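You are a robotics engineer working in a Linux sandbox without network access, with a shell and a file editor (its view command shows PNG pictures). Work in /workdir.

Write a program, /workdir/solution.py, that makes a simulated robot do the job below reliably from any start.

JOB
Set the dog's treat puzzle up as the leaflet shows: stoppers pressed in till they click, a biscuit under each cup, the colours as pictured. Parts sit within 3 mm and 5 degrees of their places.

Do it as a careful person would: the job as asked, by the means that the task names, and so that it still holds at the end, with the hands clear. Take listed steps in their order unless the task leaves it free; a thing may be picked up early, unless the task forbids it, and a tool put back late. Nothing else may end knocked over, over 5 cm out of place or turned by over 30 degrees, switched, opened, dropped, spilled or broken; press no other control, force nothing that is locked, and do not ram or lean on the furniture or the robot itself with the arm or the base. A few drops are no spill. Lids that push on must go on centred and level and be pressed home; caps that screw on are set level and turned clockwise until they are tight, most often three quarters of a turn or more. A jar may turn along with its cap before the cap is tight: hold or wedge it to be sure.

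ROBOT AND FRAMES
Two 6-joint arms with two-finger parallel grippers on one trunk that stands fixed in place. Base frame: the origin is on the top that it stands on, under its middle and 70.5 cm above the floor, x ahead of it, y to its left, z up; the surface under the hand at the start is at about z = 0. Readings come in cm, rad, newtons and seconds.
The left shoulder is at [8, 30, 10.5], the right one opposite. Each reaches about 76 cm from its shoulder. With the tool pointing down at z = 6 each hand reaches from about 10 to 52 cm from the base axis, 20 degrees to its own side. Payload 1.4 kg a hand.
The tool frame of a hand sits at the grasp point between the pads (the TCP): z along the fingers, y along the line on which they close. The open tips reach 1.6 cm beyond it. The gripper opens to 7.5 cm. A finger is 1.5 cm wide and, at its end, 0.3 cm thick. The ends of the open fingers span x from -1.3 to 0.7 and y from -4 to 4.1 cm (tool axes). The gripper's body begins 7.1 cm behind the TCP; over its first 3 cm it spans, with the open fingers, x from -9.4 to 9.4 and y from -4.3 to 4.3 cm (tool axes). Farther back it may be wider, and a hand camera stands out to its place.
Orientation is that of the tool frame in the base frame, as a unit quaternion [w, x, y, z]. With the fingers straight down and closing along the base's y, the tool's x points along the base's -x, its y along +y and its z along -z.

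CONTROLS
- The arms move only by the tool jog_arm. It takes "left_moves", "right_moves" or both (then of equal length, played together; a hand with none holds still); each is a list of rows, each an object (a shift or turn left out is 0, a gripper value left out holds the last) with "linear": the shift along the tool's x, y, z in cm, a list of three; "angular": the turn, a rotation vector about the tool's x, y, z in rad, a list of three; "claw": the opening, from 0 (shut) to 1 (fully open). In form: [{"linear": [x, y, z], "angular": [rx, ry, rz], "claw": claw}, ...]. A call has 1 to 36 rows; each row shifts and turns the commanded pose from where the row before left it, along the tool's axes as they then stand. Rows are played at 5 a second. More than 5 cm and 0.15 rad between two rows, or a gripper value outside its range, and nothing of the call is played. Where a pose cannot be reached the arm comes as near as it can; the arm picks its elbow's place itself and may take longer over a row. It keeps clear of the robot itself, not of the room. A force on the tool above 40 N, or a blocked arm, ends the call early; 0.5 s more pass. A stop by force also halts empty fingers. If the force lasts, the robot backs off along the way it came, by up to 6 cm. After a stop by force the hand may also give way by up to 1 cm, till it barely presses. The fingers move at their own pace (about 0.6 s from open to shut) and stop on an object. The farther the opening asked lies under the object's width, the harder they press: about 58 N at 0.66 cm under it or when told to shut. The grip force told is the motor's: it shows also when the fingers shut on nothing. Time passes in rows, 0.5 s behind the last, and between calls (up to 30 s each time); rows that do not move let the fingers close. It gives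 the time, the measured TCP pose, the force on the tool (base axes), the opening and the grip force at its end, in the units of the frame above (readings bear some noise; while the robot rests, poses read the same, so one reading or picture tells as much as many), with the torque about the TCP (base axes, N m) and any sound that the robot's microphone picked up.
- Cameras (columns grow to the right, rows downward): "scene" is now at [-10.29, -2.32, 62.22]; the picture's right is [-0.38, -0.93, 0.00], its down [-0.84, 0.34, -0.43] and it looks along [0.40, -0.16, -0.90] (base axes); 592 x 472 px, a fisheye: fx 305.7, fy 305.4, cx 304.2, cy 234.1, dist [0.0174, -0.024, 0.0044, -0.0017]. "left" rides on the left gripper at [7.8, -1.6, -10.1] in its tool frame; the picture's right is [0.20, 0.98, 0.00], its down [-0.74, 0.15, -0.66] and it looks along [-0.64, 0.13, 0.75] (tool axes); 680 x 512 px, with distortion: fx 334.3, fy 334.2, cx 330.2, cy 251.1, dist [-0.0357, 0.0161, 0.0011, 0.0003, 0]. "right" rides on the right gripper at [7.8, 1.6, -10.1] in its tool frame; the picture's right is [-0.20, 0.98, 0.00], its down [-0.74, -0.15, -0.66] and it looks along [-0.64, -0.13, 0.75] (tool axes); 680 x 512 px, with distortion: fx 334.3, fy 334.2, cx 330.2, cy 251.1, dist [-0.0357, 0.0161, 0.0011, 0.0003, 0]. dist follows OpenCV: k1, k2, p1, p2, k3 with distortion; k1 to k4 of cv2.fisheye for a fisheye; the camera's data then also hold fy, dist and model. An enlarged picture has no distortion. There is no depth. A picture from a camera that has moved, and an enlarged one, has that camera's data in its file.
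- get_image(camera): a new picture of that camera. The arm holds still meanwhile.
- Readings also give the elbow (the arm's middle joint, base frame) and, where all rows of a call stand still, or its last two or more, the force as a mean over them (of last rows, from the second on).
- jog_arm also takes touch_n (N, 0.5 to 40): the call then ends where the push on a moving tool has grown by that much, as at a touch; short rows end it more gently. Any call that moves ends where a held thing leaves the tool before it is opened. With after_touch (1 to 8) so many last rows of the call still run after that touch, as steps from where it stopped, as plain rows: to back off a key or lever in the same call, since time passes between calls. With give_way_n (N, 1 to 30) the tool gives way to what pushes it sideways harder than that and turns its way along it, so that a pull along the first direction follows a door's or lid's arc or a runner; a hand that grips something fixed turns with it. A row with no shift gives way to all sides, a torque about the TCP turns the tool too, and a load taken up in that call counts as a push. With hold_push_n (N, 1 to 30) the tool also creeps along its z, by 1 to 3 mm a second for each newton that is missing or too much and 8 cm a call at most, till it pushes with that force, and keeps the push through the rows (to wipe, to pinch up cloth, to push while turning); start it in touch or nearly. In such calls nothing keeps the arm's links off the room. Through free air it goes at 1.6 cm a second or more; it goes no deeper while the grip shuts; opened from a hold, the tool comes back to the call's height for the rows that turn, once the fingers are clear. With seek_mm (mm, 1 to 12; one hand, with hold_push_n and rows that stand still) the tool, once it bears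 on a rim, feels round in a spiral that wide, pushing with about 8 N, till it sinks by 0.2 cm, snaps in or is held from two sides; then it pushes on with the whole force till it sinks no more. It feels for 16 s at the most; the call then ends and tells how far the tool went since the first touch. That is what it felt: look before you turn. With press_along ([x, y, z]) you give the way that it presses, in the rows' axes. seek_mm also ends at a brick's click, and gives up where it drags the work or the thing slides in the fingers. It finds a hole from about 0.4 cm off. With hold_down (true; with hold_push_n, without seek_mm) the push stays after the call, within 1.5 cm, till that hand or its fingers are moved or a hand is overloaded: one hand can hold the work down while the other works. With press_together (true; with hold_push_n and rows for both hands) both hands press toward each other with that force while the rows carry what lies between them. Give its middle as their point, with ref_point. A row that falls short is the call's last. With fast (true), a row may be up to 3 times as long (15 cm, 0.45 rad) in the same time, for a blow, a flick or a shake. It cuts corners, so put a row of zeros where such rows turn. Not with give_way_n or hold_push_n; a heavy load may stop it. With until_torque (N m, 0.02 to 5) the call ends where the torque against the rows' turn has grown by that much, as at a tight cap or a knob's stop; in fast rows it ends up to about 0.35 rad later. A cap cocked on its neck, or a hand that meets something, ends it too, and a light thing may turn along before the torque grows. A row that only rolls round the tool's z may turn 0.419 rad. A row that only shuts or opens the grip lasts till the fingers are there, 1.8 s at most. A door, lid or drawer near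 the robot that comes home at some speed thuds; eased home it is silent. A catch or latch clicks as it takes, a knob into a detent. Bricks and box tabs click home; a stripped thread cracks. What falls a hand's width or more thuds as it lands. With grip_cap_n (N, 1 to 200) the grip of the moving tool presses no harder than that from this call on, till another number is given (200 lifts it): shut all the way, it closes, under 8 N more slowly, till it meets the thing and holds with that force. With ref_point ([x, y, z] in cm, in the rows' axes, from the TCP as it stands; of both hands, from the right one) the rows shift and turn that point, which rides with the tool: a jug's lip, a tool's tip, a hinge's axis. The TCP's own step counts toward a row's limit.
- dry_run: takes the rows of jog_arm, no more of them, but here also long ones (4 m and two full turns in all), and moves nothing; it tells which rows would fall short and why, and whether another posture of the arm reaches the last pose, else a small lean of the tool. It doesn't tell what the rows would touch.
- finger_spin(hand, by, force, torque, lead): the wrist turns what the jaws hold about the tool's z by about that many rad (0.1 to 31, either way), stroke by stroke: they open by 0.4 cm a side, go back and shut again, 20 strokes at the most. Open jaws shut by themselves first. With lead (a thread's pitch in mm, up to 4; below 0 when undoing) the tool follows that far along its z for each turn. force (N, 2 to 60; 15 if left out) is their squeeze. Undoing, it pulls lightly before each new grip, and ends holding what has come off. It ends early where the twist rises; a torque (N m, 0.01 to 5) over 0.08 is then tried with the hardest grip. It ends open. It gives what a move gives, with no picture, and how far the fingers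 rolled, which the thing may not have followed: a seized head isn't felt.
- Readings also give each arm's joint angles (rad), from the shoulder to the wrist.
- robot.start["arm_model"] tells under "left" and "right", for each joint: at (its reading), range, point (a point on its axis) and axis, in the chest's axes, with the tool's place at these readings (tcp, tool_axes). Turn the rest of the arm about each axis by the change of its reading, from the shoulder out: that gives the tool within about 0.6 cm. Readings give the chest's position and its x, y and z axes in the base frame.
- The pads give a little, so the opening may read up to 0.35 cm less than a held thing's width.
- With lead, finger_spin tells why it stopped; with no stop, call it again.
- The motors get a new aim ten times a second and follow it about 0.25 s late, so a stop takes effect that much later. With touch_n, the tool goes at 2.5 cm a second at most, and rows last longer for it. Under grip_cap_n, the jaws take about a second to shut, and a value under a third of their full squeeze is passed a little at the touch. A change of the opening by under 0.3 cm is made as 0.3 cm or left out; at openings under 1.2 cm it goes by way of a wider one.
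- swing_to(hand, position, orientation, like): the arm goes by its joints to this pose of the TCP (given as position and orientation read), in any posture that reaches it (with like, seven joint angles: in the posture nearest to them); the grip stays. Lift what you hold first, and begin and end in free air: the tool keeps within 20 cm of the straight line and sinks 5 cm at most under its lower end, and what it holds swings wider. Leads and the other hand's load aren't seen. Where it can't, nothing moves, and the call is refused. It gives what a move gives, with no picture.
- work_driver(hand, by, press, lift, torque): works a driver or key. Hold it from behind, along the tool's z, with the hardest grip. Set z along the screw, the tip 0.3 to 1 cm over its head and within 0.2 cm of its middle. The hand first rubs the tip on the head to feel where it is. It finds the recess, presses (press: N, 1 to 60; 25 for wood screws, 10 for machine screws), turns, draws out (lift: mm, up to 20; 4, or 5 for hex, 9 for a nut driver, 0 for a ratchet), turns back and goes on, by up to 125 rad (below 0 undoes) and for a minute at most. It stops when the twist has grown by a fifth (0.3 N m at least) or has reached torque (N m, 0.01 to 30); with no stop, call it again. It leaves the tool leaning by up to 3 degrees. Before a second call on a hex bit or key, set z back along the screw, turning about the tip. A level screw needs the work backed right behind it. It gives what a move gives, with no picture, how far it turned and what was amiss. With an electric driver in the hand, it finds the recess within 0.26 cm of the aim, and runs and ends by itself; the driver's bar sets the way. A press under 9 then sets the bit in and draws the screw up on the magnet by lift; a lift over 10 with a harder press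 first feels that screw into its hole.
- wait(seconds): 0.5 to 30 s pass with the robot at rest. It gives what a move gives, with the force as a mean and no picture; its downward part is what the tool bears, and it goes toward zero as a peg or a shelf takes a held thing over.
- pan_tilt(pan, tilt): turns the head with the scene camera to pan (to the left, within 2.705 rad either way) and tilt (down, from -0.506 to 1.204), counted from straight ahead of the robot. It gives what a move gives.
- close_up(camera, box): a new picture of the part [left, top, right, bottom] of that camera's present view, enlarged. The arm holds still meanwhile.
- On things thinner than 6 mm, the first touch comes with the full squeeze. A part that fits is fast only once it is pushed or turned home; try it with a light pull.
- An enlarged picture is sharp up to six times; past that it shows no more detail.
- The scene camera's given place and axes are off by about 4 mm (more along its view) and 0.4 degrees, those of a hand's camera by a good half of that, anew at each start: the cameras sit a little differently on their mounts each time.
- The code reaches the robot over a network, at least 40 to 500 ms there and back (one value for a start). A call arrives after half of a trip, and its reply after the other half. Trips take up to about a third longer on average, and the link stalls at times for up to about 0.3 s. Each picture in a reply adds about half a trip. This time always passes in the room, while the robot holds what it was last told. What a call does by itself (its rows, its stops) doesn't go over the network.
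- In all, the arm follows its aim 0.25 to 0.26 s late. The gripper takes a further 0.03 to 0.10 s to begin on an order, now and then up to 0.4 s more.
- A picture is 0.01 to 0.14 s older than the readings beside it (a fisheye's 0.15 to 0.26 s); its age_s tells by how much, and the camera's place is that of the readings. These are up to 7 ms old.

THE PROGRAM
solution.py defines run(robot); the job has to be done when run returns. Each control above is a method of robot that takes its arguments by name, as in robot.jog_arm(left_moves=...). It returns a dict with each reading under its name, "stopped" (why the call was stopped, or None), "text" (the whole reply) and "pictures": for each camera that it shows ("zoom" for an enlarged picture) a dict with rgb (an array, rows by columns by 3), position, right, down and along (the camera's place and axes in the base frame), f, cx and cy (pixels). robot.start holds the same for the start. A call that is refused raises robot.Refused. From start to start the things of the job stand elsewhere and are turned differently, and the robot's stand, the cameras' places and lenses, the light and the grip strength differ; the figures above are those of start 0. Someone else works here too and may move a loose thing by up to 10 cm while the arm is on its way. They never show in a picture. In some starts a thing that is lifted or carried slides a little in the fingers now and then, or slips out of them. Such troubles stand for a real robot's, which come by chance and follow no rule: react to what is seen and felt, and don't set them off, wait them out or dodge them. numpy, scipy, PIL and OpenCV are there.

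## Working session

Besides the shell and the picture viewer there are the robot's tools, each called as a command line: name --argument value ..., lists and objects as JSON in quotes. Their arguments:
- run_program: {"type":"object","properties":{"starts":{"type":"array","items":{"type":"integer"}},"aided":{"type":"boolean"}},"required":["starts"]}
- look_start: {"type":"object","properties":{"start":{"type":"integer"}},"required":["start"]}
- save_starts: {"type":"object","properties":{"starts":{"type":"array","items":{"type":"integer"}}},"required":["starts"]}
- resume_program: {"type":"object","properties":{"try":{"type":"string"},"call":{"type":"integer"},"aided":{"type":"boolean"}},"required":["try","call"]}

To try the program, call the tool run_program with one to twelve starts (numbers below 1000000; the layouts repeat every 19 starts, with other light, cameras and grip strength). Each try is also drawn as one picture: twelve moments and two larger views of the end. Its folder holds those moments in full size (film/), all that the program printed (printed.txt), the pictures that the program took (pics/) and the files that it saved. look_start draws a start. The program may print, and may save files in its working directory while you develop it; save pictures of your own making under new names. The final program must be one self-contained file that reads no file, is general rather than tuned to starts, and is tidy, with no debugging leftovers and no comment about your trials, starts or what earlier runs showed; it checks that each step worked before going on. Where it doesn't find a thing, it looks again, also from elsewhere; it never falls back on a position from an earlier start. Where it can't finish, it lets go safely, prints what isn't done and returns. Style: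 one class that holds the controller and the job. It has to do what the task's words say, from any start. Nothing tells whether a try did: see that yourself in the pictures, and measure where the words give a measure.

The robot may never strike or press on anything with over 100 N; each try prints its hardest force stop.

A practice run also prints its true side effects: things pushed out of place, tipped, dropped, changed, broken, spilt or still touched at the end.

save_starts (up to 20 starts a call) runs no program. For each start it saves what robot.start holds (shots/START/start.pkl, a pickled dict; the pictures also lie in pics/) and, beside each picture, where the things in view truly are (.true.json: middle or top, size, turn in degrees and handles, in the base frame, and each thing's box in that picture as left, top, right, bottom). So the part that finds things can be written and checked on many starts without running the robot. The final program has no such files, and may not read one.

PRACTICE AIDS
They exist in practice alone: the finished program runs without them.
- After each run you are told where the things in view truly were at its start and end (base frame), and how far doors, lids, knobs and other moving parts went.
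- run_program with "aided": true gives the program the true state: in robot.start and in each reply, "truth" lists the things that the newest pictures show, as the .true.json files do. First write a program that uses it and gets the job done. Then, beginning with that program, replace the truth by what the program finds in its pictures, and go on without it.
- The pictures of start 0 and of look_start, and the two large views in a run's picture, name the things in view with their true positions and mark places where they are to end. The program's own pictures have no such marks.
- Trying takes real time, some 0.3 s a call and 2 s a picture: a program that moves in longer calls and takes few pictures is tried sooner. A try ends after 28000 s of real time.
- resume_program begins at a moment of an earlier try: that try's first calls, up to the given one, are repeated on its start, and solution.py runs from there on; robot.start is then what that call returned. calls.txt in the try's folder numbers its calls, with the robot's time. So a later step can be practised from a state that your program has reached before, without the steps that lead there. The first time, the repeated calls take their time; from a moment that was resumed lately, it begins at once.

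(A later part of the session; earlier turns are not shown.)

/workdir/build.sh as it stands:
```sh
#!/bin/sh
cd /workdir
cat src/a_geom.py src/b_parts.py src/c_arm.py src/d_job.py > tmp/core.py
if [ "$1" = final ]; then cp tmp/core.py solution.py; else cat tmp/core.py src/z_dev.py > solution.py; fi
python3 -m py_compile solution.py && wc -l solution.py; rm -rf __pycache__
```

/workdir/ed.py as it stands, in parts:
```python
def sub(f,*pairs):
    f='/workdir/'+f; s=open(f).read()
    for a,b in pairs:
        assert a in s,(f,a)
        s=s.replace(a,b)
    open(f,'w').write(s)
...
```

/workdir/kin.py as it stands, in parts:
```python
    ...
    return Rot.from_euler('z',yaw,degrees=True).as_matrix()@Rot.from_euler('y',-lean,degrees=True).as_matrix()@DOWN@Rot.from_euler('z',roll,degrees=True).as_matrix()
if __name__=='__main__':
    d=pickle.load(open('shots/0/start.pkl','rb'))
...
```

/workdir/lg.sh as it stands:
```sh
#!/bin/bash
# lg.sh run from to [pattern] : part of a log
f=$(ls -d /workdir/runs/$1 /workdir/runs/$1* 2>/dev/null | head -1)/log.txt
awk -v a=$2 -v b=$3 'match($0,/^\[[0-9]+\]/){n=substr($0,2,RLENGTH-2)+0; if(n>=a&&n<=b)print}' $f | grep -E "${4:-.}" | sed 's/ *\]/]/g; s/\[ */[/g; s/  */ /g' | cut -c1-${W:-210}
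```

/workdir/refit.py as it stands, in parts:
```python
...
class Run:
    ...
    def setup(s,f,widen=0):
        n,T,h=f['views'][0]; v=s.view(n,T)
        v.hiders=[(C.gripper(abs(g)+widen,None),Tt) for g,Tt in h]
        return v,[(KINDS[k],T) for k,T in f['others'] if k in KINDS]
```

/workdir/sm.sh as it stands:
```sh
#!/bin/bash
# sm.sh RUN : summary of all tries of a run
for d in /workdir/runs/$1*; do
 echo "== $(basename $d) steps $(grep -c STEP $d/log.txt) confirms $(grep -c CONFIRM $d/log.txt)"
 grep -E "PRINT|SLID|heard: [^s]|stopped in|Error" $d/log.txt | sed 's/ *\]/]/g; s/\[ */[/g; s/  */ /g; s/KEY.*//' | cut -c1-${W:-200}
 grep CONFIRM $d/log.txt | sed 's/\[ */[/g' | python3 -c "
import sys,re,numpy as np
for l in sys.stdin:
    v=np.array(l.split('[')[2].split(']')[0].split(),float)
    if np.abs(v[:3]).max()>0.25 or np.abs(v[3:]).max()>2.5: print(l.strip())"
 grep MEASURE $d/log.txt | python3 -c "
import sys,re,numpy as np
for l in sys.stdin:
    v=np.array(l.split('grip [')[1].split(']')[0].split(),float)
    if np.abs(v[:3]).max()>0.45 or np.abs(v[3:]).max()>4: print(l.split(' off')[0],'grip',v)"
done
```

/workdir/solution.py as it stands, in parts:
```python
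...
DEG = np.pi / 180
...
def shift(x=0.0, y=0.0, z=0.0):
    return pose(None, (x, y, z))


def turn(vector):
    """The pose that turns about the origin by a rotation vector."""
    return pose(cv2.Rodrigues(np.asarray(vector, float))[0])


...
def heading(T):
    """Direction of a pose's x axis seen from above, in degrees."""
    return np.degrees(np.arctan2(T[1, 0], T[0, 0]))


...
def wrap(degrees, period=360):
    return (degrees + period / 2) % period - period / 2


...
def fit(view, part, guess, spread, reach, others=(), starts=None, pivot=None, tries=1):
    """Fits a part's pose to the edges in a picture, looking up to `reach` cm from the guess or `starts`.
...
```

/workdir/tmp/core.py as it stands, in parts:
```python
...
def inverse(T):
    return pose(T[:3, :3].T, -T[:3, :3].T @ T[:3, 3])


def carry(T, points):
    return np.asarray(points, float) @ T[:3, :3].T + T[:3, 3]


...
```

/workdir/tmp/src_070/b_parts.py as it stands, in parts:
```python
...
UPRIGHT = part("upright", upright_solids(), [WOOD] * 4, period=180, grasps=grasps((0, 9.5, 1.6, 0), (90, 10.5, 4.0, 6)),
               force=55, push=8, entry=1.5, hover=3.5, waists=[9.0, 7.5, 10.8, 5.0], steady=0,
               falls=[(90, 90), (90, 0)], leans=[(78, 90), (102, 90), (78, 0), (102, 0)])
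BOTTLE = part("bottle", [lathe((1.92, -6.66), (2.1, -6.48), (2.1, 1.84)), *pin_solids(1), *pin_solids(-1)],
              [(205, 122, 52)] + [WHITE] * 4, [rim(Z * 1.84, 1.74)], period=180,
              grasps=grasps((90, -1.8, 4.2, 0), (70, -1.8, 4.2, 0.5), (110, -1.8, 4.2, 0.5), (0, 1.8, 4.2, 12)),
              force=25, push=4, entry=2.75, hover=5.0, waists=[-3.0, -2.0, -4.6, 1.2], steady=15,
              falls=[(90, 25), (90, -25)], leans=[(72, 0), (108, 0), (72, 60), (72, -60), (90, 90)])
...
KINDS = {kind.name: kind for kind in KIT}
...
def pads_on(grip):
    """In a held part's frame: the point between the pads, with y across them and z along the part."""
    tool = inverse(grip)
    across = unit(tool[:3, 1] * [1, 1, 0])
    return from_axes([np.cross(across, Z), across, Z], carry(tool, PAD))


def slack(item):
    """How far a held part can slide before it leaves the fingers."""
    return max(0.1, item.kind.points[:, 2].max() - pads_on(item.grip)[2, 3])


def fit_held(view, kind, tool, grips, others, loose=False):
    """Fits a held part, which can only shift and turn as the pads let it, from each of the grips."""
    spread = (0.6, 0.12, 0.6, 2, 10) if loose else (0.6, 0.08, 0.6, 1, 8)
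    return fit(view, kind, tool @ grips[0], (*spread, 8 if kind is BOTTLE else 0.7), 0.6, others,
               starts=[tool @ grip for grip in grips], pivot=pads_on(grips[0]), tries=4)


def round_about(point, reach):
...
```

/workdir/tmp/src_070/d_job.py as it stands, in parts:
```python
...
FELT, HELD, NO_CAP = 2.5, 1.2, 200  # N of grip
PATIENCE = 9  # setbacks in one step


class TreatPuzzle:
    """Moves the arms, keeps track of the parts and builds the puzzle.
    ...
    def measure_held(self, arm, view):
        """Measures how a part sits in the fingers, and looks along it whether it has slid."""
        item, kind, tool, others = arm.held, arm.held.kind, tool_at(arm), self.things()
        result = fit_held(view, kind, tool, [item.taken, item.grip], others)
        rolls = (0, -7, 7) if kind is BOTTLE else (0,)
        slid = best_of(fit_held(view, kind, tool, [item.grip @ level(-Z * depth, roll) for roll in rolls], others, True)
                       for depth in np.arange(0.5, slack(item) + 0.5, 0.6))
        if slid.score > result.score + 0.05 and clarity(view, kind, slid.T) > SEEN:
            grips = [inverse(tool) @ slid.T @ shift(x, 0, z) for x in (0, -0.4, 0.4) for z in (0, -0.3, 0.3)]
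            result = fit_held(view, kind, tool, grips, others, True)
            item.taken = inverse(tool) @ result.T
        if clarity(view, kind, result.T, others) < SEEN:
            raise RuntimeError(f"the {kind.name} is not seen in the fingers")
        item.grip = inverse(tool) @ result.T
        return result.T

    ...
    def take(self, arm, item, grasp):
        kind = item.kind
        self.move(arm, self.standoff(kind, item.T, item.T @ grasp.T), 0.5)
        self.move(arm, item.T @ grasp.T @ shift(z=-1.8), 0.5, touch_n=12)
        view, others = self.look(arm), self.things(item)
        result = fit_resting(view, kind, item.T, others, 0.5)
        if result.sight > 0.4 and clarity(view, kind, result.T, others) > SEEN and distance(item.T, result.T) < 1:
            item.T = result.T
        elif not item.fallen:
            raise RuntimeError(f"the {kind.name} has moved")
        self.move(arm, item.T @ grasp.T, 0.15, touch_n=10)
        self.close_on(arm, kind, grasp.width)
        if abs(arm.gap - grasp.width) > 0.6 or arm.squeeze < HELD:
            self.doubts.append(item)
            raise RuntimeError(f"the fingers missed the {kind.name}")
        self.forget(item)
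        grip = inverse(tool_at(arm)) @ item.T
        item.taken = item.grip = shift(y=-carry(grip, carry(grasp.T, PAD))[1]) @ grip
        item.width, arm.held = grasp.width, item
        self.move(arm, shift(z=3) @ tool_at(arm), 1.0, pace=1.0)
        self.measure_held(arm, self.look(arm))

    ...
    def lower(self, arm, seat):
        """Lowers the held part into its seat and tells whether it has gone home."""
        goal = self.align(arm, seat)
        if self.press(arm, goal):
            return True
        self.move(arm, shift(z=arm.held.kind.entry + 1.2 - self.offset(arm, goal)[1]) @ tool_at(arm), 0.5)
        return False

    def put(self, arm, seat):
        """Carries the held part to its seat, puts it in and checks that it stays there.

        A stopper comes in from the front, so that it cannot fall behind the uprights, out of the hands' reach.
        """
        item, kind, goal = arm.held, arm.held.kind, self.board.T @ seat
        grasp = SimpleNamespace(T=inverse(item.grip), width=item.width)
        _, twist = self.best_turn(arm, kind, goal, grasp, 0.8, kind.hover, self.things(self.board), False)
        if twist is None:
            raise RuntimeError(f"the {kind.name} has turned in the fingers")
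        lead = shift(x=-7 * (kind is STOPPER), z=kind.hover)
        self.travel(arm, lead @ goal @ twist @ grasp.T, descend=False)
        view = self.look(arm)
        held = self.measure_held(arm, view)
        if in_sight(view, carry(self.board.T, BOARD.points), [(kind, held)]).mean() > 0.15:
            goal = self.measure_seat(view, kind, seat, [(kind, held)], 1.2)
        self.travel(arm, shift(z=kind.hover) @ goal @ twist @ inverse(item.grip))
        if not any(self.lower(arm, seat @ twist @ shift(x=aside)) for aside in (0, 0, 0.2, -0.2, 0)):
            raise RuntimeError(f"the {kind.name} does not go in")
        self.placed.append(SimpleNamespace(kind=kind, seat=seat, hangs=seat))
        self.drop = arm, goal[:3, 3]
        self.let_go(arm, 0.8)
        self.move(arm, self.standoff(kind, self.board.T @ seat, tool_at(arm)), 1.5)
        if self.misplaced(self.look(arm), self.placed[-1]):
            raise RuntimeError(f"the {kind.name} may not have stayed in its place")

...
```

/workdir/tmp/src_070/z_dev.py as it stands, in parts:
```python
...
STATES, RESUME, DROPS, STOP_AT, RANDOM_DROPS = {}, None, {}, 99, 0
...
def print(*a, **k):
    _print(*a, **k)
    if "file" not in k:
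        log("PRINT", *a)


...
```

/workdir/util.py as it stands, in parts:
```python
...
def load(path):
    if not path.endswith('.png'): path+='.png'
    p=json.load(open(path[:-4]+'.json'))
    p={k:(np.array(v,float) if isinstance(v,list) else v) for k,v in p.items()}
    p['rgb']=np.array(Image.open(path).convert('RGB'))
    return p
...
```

View /workdir/tmp/a.png

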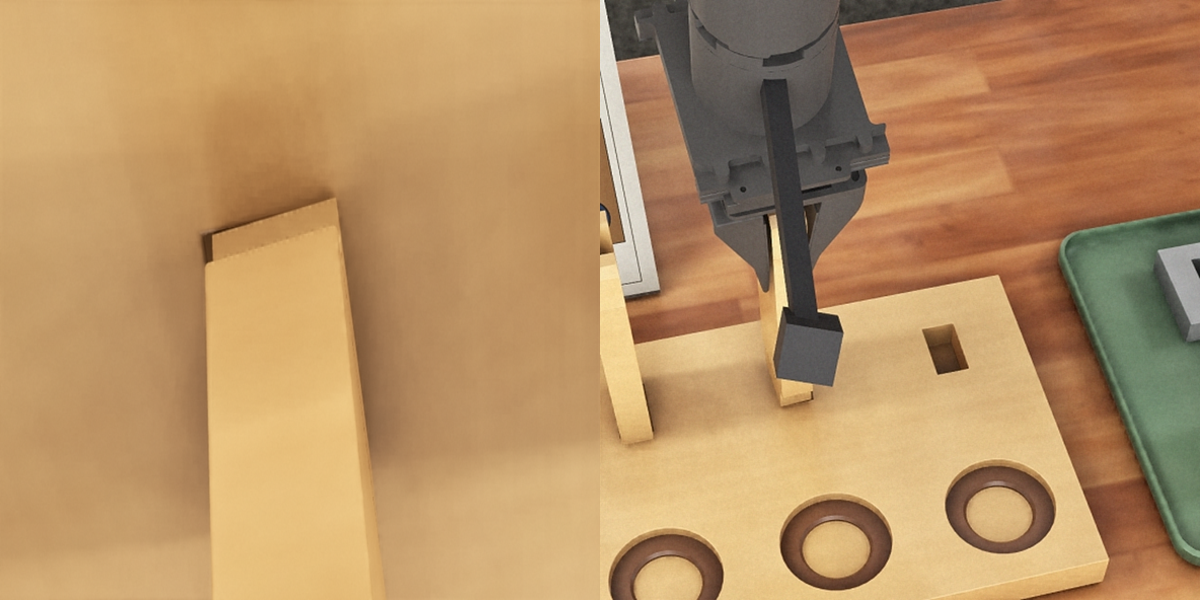

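```bash
cd /workdir && cat refit.py; cat > tmp/y1.py <<'E'
import sys,glob,pickle; sys.path.insert(0,'/workdir')
from refit import *
for run in sorted(glob.glob('/workdir/runs/0[4-7]*_start*')):
    try: fits=pickle.load(open(run+'/fits.pkl','rb'))[0]
    except Exception: continue
    o=[]
    for f in fits:
        if f['part']=='upright' and len(f['spread'])==6 and f['spread'][1]==0.08 and f['views'][0][2]:
            tool=f['views'][0][2][0][1]; G=C.inverse(f['T'])@tool; y=G[:3,1]
            if abs(y[1])>0.9: 
                pad=C.carry(C.inverse(tool)@f['T'],C.carry(G,C.PAD)*[1,0,1])[1]
                o.append((np.degrees(np.arctan(y[0]/y[1])),np.degrees(np.arcsin(y[2])),pad))
    if len(o)>8:
        o=np.array(o); print(run.split('/')[-1],len(o),'yaw mean %.1f sd %.1f max %.1f | roll %.1f sd %.1f | y %.2f sd %.2f'%(o[:,0].mean(),o[:,0].std(),np.abs(o[:,0]).max(),o[:,1].mean(),o[:,1].std(),o[:,2].mean(),o[:,2].std()))
E
python3 tmp/y1.py
```

```text
"""Offline access to the fits of a run."""
import sys,glob,pickle,json,numpy as np
from PIL import Image
sys.path.insert(0,'/workdir/tmp')
import core as C
np.set_printoptions(precision=2, suppress=True, linewidth=200)
KINDS={k.name:k for k in C.KIT+[C.BOARD,C.LEAFLET]+[C.TRAY]}
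def D6(d): return np.r_[d[:3],np.degrees(d[3:])]
class Run:
    def __init__(s,name):
        s.dir=sorted(glob.glob(f'/workdir/runs/{name}') or glob.glob(f'/workdir/runs/{name}*'))[-1]
        s.fits,s.draw,s.pics=pickle.load(open(s.dir+'/fits.pkl','rb'))[:3]
        s.files=dict(zip(s.pics,sorted((f for f in glob.glob(s.dir+'/pics/*.png') if '/000_' not in f),key=lambda f:int(f.split('/')[-1].split('_')[0]))))
    def view(s,n,T=None):
        f=s.files[n]; p=json.load(open(f[:-4]+'.json')); p['rgb']=np.array(Image.open(f).convert('RGB'))
        v=C.make_view(p); v.side=1 if 'left' in f else -1; v.rgb=p['rgb']
        if T is not None: v.T=T
        return v
    def at(s,n,part=None):
        return [f for f in s.fits if f['views'][0][0]==n and (part is None or f['part']==part)]
    def setup(s,f,widen=0):
        n,T,h=f['views'][0]; v=s.view(n,T)
        v.hiders=[(C.gripper(abs(g)+widen,None),Tt) for g,Tt in h]
        return v,[(KINDS[k],T) for k,T in f['others'] if k in KINDS]
041_start4 9 yaw mean 0.0 sd 0.3 max 0.5 | roll -0.5 sd 0.3 | y -0.01 sd 0.00
042_start10 9 yaw mean -0.1 sd 0.2 max 0.4 | roll 0.1 sd 0.4 | y -0.01 sd 0.01
042_start11 10 yaw mean -0.1 sd 0.1 max 0.3 | roll -0.2 sd 0.3 | y -0.01 sd 0.00
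042_start6 11 yaw mean -0.4 sd 0.5 max 0.9 | roll 0.0 sd 0.3 | y -0.03 sd 0.03
042_start7 11 yaw mean -0.0 sd 0.1 max 0.1 | roll 0.0 sd 0.2 | y -0.01 sd 0.01
042_start9 9 yaw mean -0.2 sd 0.2 max 0.5 | roll -0.2 sd 0.3 | y -0.01 sd 0.01
043_start13 13 yaw mean -0.0 sd 0.2 max 0.4 | roll 0.3 sd 0.2 | y -0.01 sd 0.00
043_start14 13 yaw mean -0.2 sd 0.2 max 0.5 | roll -0.2 sd 0.1 | y 0.00 sd 0.01
043_start15 14 yaw mean -0.2 sd 0.2 max 0.5 | roll 0.0 sd 0.1 | y -0.01 sd 0.01
043_start16 11 yaw mean 0.2 sd 0.1 max 0.4 | roll -0.2 sd 0.1 | y -0.00 sd 0.00
043_start17 12 yaw mean -0.1 sd 0.3 max 0.5 | roll -0.4 sd 0.4 | y -0.02 sd 0.03
043_start6 12 yaw mean 0.0 sd 0.4 max 0.6 | roll -0.4 sd 0.2 | y -0.04 sd 0.03
043_start8 12 yaw mean 0.1 sd 0.3 max 0.5 | roll -0.1 sd 0.1 | y -0.01 sd 0.01
044_start12 14 yaw mean -0.2 sd 0.3 max 0.7 | roll -0.1 sd 0.2 | y -0.01 sd 0.01
044_start17 14 yaw mean -0.4 sd 0.2 max 0.7 | roll -0.4 sd 0.1 | y 0.00 sd 0.02
046_start12 13 yaw mean -0.0 sd 0.2 max 0.4 | roll -0.3 sd 0.2 | y -0.01 sd 0.00
046_start13 14 yaw mean 0.1 sd 0.1 max 0.2 | roll 0.3 sd 0.0 | y -0.02 sd 0.00
046_start17 12 yaw mean -0.3 sd 0.1 max 0.4 | roll -0.5 sd 0.2 | y -0.00 sd 0.00
046_start8 12 yaw mean -0.0 sd 0.2 max 0.3 | roll 0.1 sd 0.3 | y -0.02 sd 0.01
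047_start0 15 yaw mean -0.3 sd 0.2 max 0.6 | roll 0.1 sd 0.2 | y 0.01 sd 0.01
047_start4 12 yaw mean 0.0 sd 0.2 max 0.4 | roll -0.3 sd 0.3 | y -0.01 sd 0.00
047_start7 16 yaw mean -0.0 sd 0.3 max 1.1 | roll -0.1 sd 0.2 | y -0.01 sd 0.02
048_start0 13 yaw mean -0.5 sd 0.2 max 0.8 | roll 0.2 sd 0.1 | y -0.00 sd 0.01
048_start15 12 yaw mean 0.1 sd 0.2 max 0.4 | roll -0.2 sd 0.3 | y -0.00 sd 0.00
048_start3 12 yaw mean 0.2 sd 0.2 max 0.4 | roll 0.1 sd 0.3 | y -0.02 sd 0.01
048_start4 11 yaw mean -0.1 sd 0.2 max 0.3 | roll -0.1 sd 0.2 | y -0.02 sd 0.00
048_start7 13 yaw mean -0.1 sd 0.2 max 0.4 | roll -0.0 sd 0.2 | y -0.00 sd 0.01
050_start1 9 yaw mean 0.1 sd 0.1 max 0.4 | roll -0.3 sd 0.1 | y -0.01 sd 0.00
050_start10 13 yaw mean -0.0 sd 0.1 max 0.2 | roll -0.0 sd 0.1 | y -0.01 sd 0.00
050_start12 18 yaw mean -0.1 sd 0.4 max 0.8 | roll -0.2 sd 0.3 | y -0.00 sd 0.04
050_start15 13 yaw mean 0.0 sd 0.1 max 0.3 | roll 0.1 sd 0.2 | y -0.01 sd 0.00
050_start4 12 yaw mean -0.1 sd 0.3 max 0.4 | roll -0.1 sd 0.3 | y -0.01 sd 0.00
050_start7 13 yaw mean 0.0 sd 0.1 max 0.3 | roll -0.2 sd 0.1 | y 0.00 sd 0.01
067_start1 9 yaw mean -0.0 sd 0.1 max 0.2 | roll 0.2 sd 0.1 | y -0.02 sd 0.01
068_start1 13 yaw mean 0.1 sd 0.2 max 0.4 | roll -0.2 sd 0.1 | y -0.01 sd 0.01
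068_start12 12 yaw mean -0.4 sd 0.2 max 0.8 | roll 0.2 sd 0.2 | y -0.02 sd 0.01
068_start18 14 yaw mean -0.2 sd 0.2 max 0.5 | roll 0.1 sd 0.2 | y 0.01 sd 0.01
068_start3 12 yaw mean 0.3 sd 0.2 max 0.5 | roll 0.0 sd 0.2 | y -0.01 sd 0.01
068_start4 12 yaw mean 0.1 sd 0.2 max 0.3 | roll -0.3 sd 0.1 | y -0.01 sd 0.00
068_start7 17 yaw mean 0.0 sd 0.1 max 0.3 | roll 0.0 sd 0.2 | y -0.01 sd 0.02
072_start1010 25 yaw mean -1.8 sd 1.1 max 2.9 | roll 0.1 sd 0.1 | y -0.06 sd 0.04
```

```bash
cd /workdir && cp tmp/final_070.py tmp/core_070.py && python3 - <<'E'
from ed import *
sub('src/b_parts.py',
('''    spread = (0.6, 0.12, 0.6, 2, 10) if loose else (0.6, 0.08, 0.6, 1, 8)
    return fit(view, kind, tool @ grips[0], (*spread, 8 if kind is BOTTLE else 0.7), 0.6, others,
''','''    spread = (0.6, 0.12, 0.6, 2, 10) if loose else (0.6, 0.08, 0.6, 1, 8)
    if kind is UPRIGHT:  # its faces lie flat on the pads
        grips = [grip @ turn(Z * wrap(heading(pads_on(grip)), 90) * DEG) for grip in grips]
    return fit(view, kind, tool @ grips[0], (*spread, 8 if kind is BOTTLE else 0.05), 0.6, others,
'''))
sub('src/d_job.py',
('''                       for depth in np.arange(0.5, slack(item) + 0.5, 0.6))
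''','''                       for depth in np.arange(0.5 - item.slide, slack(item) + 0.5, 0.6))
'''),
('''            item.taken = inverse(tool) @ result.T
''','''            item.slide -= (inverse(tool @ item.grip) @ result.T)[2, 3]
            item.taken = inverse(tool) @ result.T
'''),
('''        item.width, arm.held = grasp.width, item
''','''        item.width, item.slide, arm.held = grasp.width, 0.0, item
'''),
('''        if not any(self.lower(arm, seat @ twist @ shift(x=aside)) for aside in (0, 0, 0.2, -0.2, 0)):
''','''        if not any(self.lower(arm, seat @ twist @ shift(*aside)) for aside in ASIDES):
'''),
('''PATIENCE = 9  # setbacks in one step
''','''PATIENCE = 9  # setbacks in one step
ASIDES = [(0, 0), (0, 0), *product((0.18, -0.18), (0.12, -0.12)), (0, 0)]  # where a part is tried in its seat
'''))
E
./build.sh final; cp tmp/final_070.py solution.py
cat > tmp/y2.py <<'E'
import sys,glob,pickle; sys.path.insert(0,'/workdir')
from refit import *
import core_070 as O
from types import SimpleNamespace as NS
def replay(M,R,fs):
    kind=M.KINDS[fs[0]['part']]; out=[]
    tool=fs[0]['views'][0][2][0][1]; g=C.inverse(tool)@fs[0]['guess']
    item=NS(kind=kind,taken=g,grip=g,slide=0.0); arm=NS(held=item)
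    for f in fs:
        v,others=R.setup(f); tool=f['views'][0][2][0][1]
        M.tool_at=lambda arm,q=None:tool
        try: T=M.TreatPuzzle.measure_held(NS(things=lambda:others),arm,v)
        except RuntimeError: out.append(None); continue
        G=C.inverse(item.grip); y=G[:3,1]
        out.append((f['views'][0][0],C.carry(G,C.PAD),C.wrap(C.heading(C.pads_on(item.grip)),90),(C.inverse(f['T'])@T)[:3,3],item.slide))
    return out
def holds(R,part):
    H=[];last=-99
    for f in R.fits:
        if f['part']==part and f['pivot'] is not None and f['spread'][1]==0.08 and f['views'][0][2]:
            n=f['views'][0][0]
            if not H or gap: H.append([])
            H[-1].append(f); gap=False
        elif f['part']==part and f['spread'][0]==1: gap=True
    return H
if __name__=='__main__':
  for name in sys.argv[1:]:
    R=Run(name)
    for fs in holds(R,'upright'):
        print('--',name)
        for a,b in zip(replay(O,R,fs),replay(C,R,fs)):
            print(a[0],'old pad',a[1],'%.1f'%a[2],'| new pad',b[1],'%.1f'%b[2],'tip vs logged',b[3],'slide %.1f'%b[4])
E
python3 tmp/y2.py 072_start1010
```

```text
1790 solution.py
-- 072_start1010
44 old pad [-0.94  0.02  9.55] 0.4 | new pad [-0.96  0.02  9.56] 0.0 tip vs logged [ 0.01 -0.   -0.01] slide 0.0
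46 old pad [-0.78 -0.01  9.48] 0.5 | new pad [-0.88  0.01  9.52] 0.0 tip vs logged [ 0.06  0.   -0.12] slide 0.0
48 old pad [-0.92  0.02  9.54] 0.4 | new pad [-0.92  0.02  9.54] 0.0 tip vs logged [ 0. -0. -0.] slide 0.0
50 old pad [-0.9   0.01  9.53] 0.5 | new pad [-0.92  0.01  9.54] 0.0 tip vs logged [ 0.    0.   -0.01] slide 0.0
55 old pad [-0.9   0.02  9.53] 0.3 | new pad [-0.91  0.01  9.53] 0.0 tip vs logged [ 0. -0. -0.] slide 0.0
-- 072_start1010
73 old pad [-0.31  0.01  9.56] -0.6 | new pad [-0.29  0.02  9.55] -0.0 tip vs logged [-0.01  0.    0.01] slide 0.0
75 old pad [-0.31  0.07 11.37] 2.3 | new pad [-0.26 -0.   10.53] -0.0 tip vs logged [-0.16  0.07  0.84] slide 1.0
77 old pad [-0.31  0.07 11.37] 2.4 | new pad [-0.24 -0.   10.53] 0.0 tip vs logged [-0.2   0.08  0.84] slide 1.0
79 old pad [-0.31  0.07 11.37] 2.4 | new pad [-0.23 -0.01 10.53] -0.0 tip vs logged [-0.21  0.09  0.84] slide 1.0
84 old pad [-0.31  0.07 11.37] 2.4 | new pad [-0.23 -0.   10.53] -0.0 tip vs logged [-0.21  0.08  0.84] slide 1.0
89 old pad [-0.3   0.07 11.37] 2.4 | new pad [-0.23 -0.01 10.53] -0.0 tip vs logged [-0.21  0.08  0.84] slide 1.0
99 old pad [-0.31  0.07 11.37] 2.3 | new pad [-0.23 -0.01 10.52] 0.0 tip vs logged [-0.21  0.09  0.84] slide 1.0
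101 old pad [-0.31  0.07 11.05] 2.4 | new pad [-0.23 -0.01 10.52] -0.0 tip vs logged [-0.2   0.08  0.84] slide 1.0
106 old pad [-0.31  0.07 11.36] 2.3 | new pad [-0.23 -0.01 10.52] -0.0 tip vs logged [-0.21  0.09  0.84] slide 1.0
116 old pad [-0.33  0.08 11.33] 2.2 | new pad [-0.26  0.   10.53] -0.0 tip vs logged [-0.21  0.1   0.82] slide 1.0
-- 072_start1010
145 old pad [-0.04 -0.09  9.  ] 2.9 | new pad [-0.06  0.01  8.98] 0.0 tip vs logged [ 0.01 -0.1   0.01] slide 0.0
148 old pad [-0.12 -0.07  9.05] 2.7 | new pad [-0.07  0.01  8.98] 0.0 tip vs logged [-0.  0. -0.] slide 0.0
150 old pad [-0.04 -0.09  9.  ] 2.8 | new pad [-0.06  0.01  8.99] 0.0 tip vs logged [ 0.01 -0.08  0.02] slide 0.0
152 old pad [-0.05 -0.08  8.99] 2.8 | new pad [-0.07  0.01  8.98] 0.0 tip vs logged [-0.15 -0.06 -0.25] slide 0.0
157 old pad [-0.04 -0.09  9.01] 2.8 | new pad [-0.06  0.    8.99] 0.0 tip vs logged [-0.25 -0.08  0.06] slide 0.0
163 old pad [-0.04 -0.09  9.01] 2.8 | new pad [-0.06  0.    8.99] 0.0 tip vs logged [ 0.01 -0.07  0.02] slide 0.0
168 old pad [-0.04 -0.09  9.  ] 2.8 | new pad [-0.06  0.    8.98] 0.0 tip vs logged [ 0.01 -0.07  0.02] slide 0.0
170 old pad [-0.05 -0.09  8.99] 2.8 | new pad [-0.06  0.    8.99] 0.0 tip vs logged [ 0.01 -0.07  0.02] slide 0.0
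176 old pad [-0.05 -0.09  8.99] 2.7 | new pad [-0.06 -0.    8.99] 0.0 tip vs logged [ 0.01 -0.07  0.02] slide 0.0
182 old pad [-0.14 -0.09  9.22] 2.7 | new pad [-0.15  0.    9.21] 0.0 tip vs logged [-0.  0. -0.] slide 0.0
```

```bash
cd /workdir && cat > tmp/y3.py <<'E'
from y2 import *
for name in sys.argv[1:]:
    R=Run(name); D=[]; lost=0; sl=[]
    for fs in holds(R,'upright'):
        for a,b in zip(replay(O,R,fs),replay(C,R,fs)):
            if a is None or b is None: lost+=1; print(' lost',a is None,b is None); continue
            D.append(b[3]-a[3]); sl.append(b[4])
            if np.abs(D[-1]).max()>0.15: print('  ',a[0],'old',a[1],a[3],'new',b[1],b[3])
    D=np.array(D); print(name,len(D),'max diff',np.abs(D).max(0),'mean',D.mean(0),'slide %.1f'%max(sl),flush=True)
E
cd tmp; (python3 y3.py 068_start1 068_start12 068_start18 068_start3 068_start4 068_start7 050_start12 > y3a.txt 2>&1 &); python3 y3.py 050_start1 050_start10 050_start15 050_start4 050_start7 047_start7 048_start0 044_start17; sleep 20; cat y3a.txt; cd ..; ./build.sh
```

```text
2053 solution.pyTraceback (most recent call last):
  File "/workdir/tmp/y3.py", line 5, in <module>
    for a,b in zip(replay(O,R,fs),replay(C,R,fs)):
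                   ~~~~~~^^^^^^^^
  File "/workdir/tmp/y2.py", line 10, in replay
    v,others=R.setup(f); tool=f['views'][0][2][0][1]
             ~~~~~~~^^^
  File "/workdir/refit.py", line 22, in setup
    n,T,h=f['views'][0]; v=s.view(n,T)
                           ~~~~~~^^^^^
  File "/workdir/refit.py", line 15, in view
    f=s.files[n]; p=json.load(open(f[:-4]+'.json')); p['rgb']=np.array(Image.open(f).convert('RGB'))
      ~~~~~~~^^^
KeyError: 45
```

run_program --starts '[1010]'

```text
start 1010: the program ran to its end; ended at 1391 s after 499 calls; force stops 0; side effects: none; picture: runs/074_start1010/film.png
truly, at the start (base frame, cm): puzzle board middle [30.3, -8.6, 1.2], turned -89.0 degrees; puzzle upright middle [36.9, -32.7, 7.6], turned -90.0 degrees; puzzle upright middle [36.9, -40.2, 7.6], turned -90.0 degrees; puzzle upright middle [36.9, -47.7, 7.6], turned -90.0 degrees; treat bottle middle [26.9, -34.0, 4.7], turned -90.0 degrees; treat bottle middle [26.9, -46.4, 4.7], turned -90.0 degrees; dog biscuit middle [24.7, 35.0, 1.3], turned -93.0 degrees; hiding cup middle [35.7, 25.5, 3.3], turned -93.0 degrees; dog biscuit middle [24.4, 28.8, 1.3], turned -93.0 degrees; hiding cup middle [35.3, 17.2, 3.3], turned -93.0 degrees; dog biscuit middle [24.1, 22.6, 1.3], turned -93.0 degrees; hiding cup middle [36.1, 33.8, 3.3], turned -93.0 degrees; bottle stopper middle [22.0, 15.1, 1.4], turned -93.0 degrees; bottle stopper middle [29.1, 12.3, 1.4], turned -93.0 degrees; upright tray middle [31.7, -40.2, 1.0], turned -90.0 degrees; treat tray middle [29.6, 23.3, 0.6], turned -93.0 degrees
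truly, at the end (base frame, cm): puzzle board middle [30.3, -8.6, 1.2], turned -89.0 degrees; puzzle upright middle [35.2, -0.3, 8.0], turned 90.0 degrees; puzzle upright middle [35.3, -8.6, 8.0], turned -90.0 degrees; puzzle upright middle [35.3, -16.9, 8.0], turned -89.0 degrees; treat bottle middle [35.2, -4.3, 10.8], turned 91.0 degrees; treat bottle middle [35.3, -12.7, 10.8], turned 91.0 degrees; hiding cup middle [25.2, -0.4, 4.7], turned -152.0 degrees; hiding cup middle [25.3, -8.6, 4.7], turned -161.0 degrees; hiding cup middle [25.3, -17.0, 4.7], turned -176.0 degrees; bottle stopper middle [35.3, -12.7, 15.3], turned -22.0 degrees; bottle stopper middle [35.2, -4.3, 15.3], turned -88.0 degrees; coffee mill crank middle [29.0, -78.7, 19.8], turned to 0.0 degrees (shut 0.0, open 360.0); coffee mill drawer middle [26.8, -72.0, 3.2], slid to 0.0 (shut 0.0, open 7.5); coffee mill middle [29.0, -72.0, 8.3], turned -90.0 degrees; mug middle [24.4, -88.1, 4.6], turned 150.0 degrees
truly, parts that move: coffee mill crank turns from 0 (shut) to 360 (open) degrees: 0 at the start, 0 to 0 on the way, 0 at the end; coffee mill drawer slides from 0 (shut) to 75 (open) mm: 0 at the start, 0 to 0 on the way, 0 at the end
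Setback: the upright has slipped out of the fingers
Setback: the upright has slipped out of the fingers
The puzzle is set up.
calls 499 real 2159 s, cpu 824 s
```

```bash
cd /workdir; ./build.sh final; cat tmp/y3a.txt | tail -30; for d in runs/04[7-8]* runs/050* runs/068*; do echo -n "$(basename $d):$(ls $d/pics 2>/dev/null | wc -l) "; done; echo; W=150 ./sm.sh 074 | head -30; W=150 ./lg.sh 074_start1010 0 500 'STEP|touch_n.: 6' | cut -c1-130 | head -24
```

```text
1790 solution.py
068_start1 13 max diff [0.02 0.01 0.05] mean [-0.  0.  0.] slide 0.0
068_start12 12 max diff [0.04 0.01 0.12] mean [ 0.02 -0.   -0.04] slide 0.0
068_start18 14 max diff [0.01 0.   0.04] mean [ 0.  0. -0.] slide 0.0
068_start3 12 max diff [0.01 0.01 0.02] mean [-0.    0.    0.01] slide 0.0
068_start4 12 max diff [0.   0.01 0.01] mean [-0. -0.  0.] slide 0.0
068_start7 17 max diff [0.09 0.02 0.04] mean [ 0.01 -0.    0.  ] slide 1.5
Traceback (most recent call last):
  File "/workdir/tmp/y3.py", line 5, in <module>
    for a,b in zip(replay(O,R,fs),replay(C,R,fs)):
                   ~~~~~~^^^^^^^^
  File "/workdir/tmp/y2.py", line 10, in replay
    v,others=R.setup(f); tool=f['views'][0][2][0][1]
             ~~~~~~~^^^
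  File "/workdir/refit.py", line 22, in setup
    n,T,h=f['views'][0]; v=s.view(n,T)
                           ~~~~~~^^^^^
  File "/workdir/refit.py", line 15, in view
    f=s.files[n]; p=json.load(open(f[:-4]+'.json')); p['rgb']=np.array(Image.open(f).convert('RGB'))
      ~~~~~~~^^^
KeyError: 45
047_start0:0 047_start15:0 047_start4:0 047_start7:0 048_start0:0 048_start10:0 048_start15:0 048_start3:0 048_start4:0 048_start7:0 050_start1:0 050_start10:0 050_start12:0 050_start15:0 050_start4:0 050_start7:0 068_start1:314 068_start12:324 068_start18:320 068_start3:188 068_start4:320 068_start7:368 
== 074_start1010 steps 17 confirms 26
[45] PRINT Setback: the upright has slipped out of the fingers
[70] jog right 3 {} t 289.7 P [46.16, -37.37, 5.07] F [0.7, 0.4, 0.4] gap 0.0 42.3 stopped in row 3 (right hand): the held thing left the tool; the co
[70] PRINT Setback: the upright has slipped out of the fingers
[103] jog right 4 {'touch_n': 6} t 430.4 P [13.21, -50.64, 2.14] F [-0.6, -0.3, -0.9] gap 3.92 55.9 stopped in row 4 (right hand): the force on the to
[121] jog right 4 {'touch_n': 6} t 507.6 P [13.08, -49.4, 9.2] F [0.4, 0.8, 0.6] gap 3.94 54.6 stopped in row 4 (right hand): the force on the tool ch
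[210] jog right 8 {'touch_n': 6} t 767.1 P [35.32, -4.52, 13.77] F [-0.2, 0.0, 0.2] gap 4.1 20.8 stopped in row 8 (right hand): the force on the tool 
[458] jog left 3 {'touch_n': 6} t 1308.9 P [25.25, -8.86, 8.5] F [-0.7, 1.0, 0.3] gap 2.32 15.3 stopped in row 3 (left hand): the force on the tool ch
[499] PRINT The puzzle is set up.
[499] PRINT calls 499 real 2159 s, cpu 824 s
[148] CONFIRM upright [-0.29 -0.04  0.23 -0.28  0.03 -0.38]  snug 0.87 sight 0.69 gain 0.02
[190] CONFIRM upright [0.34 -0.13 -0.07 -0.27 -0.93 -1.46]  snug 0.88 sight 0.70 gain 0.04
[499] CONFIRM stopper [0.27 -0.06 -0.2   0.33  0.82  0.  ]  snug 0.99 sight 0.75 gain 0.02
[499] CONFIRM stopper [0.36 -0.03 -0.31  0.28  1.04  0.  ]  snug 0.99 sight 0.81 gain 0.04
[499] CONFIRM upright [0.5  -0.23 -0.37 -0.43 -0.71 -0.02]  snug 0.91 sight 0.66 gain 0.05
[499] CONFIRM upright [0.53 -0.13 -0.45 -0.21 -0.54 -0.2 ]  snug 0.88 sight 0.67 gain 0.04
[161] MEASURE upright grip [-0.46 -0.05  0.38  0.17 -0.29 -0.19]
[163] MEASURE upright grip [-0.46 -0.05  0.38  0.16 -0.29 -0.19]
[34] STEP upright [5. 8.3 0.9] setbacks 0
[62] STEP upright [5. 8.3 0.9] setbacks 1
[87] STEP upright [5. 8.3 0.9] setbacks 2
[103] jog right 4 {'touch_n': 6} t 430.4 P [13.21, -50.64, 2.14] F [-0.6, -0.3, -0.9] gap 3.92 55.9 stopped in row 4 (right hand):
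[106] STEP upright [5. 8.3 0.9] setbacks 2
[121] jog right 4 {'touch_n': 6} t 507.6 P [13.08, -49.4, 9.2] F [0.4, 0.8, 0.6] gap 3.94 54.6 stopped in row 4 (right hand): the 
[124] STEP upright [5. 8.3 0.9] setbacks 2
[145] jog right 5 {'touch_n': 6} t 598.5 P [34.91, -0.66, 11.07] F [1.4, 2.0, 2.9] gap 1.52 55.7
[148] STEP upright [5. 0. 0.9] setbacks 0
[166] jog right 5 {'touch_n': 6} t 647.4 P [34.35, -8.84, 11.2] F [0.1, 0.5, 0.0] gap 1.52 56.1
[169] STEP upright [5. -8.3 0.9] setbacks 0
[187] jog right 5 {'touch_n': 6} t 696.8 P [34.97, -16.95, 10.74] F [-0.5, -0.6, 1.5] gap 1.52 55.7
[190] STEP bottle [5. 4.15 13.15] setbacks 0
[210] jog right 8 {'touch_n': 6} t 767.1 P [35.32, -4.52, 13.77] F [-0.2, 0.0, 0.2] gap 4.1 20.8 stopped in row 8 (right hand): th
[217] jog right 8 {'touch_n': 6} t 787.9 P [35.2, -4.88, 12.09] F [1.4, 1.0, 1.3] gap 4.1 20.5
[220] STEP bottle [5. -4.15 13.15] setbacks 0
[239] jog right 8 {'touch_n': 6} t 867.0 P [35.27, -13.55, 11.9] F [1.7, 0.9, -0.3] gap 4.13 20.7
[242] STEP stopper [5. 4.15 14.34] setbacks 0
[271] STEP stopper [5. -4.15 14.34] setbacks 0
[297] STEP biscuit [-5. -8.3 1.52] setbacks 0
[326] jog left 2 {'touch_n': 6} t 1052.1 P [25.0, -17.44, 4.77] F [0.4, -0.2, 0.4] gap 2.86 3.4
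[331] jog left 3 {'touch_n': 6} t 1058.6 P [25.01, -17.24, 4.32] F [0.1, -0.3, 1.9] gap 2.86 3.8
[334] STEP biscuit [-5. 0. 1.52] setbacks 0
[355] jog left 2 {'touch_n': 6} t 1109.5 P [25.04, -8.94, 4.16] F [0.9, -2.0, -0.1] gap 2.86 4.2
```

```bash
cd /workdir && ./build.sh final && cp solution.py tmp/final_075.py && awk 'length>120' solution.py | wc -l; grep -c "RANDOM_DROPS\|pickle\|open(" solution.py; df -h /workdir | tail -1
```

```text
1790 solution.py
0
0
/dev/vda        252G  3.7G   78G   5% /
```

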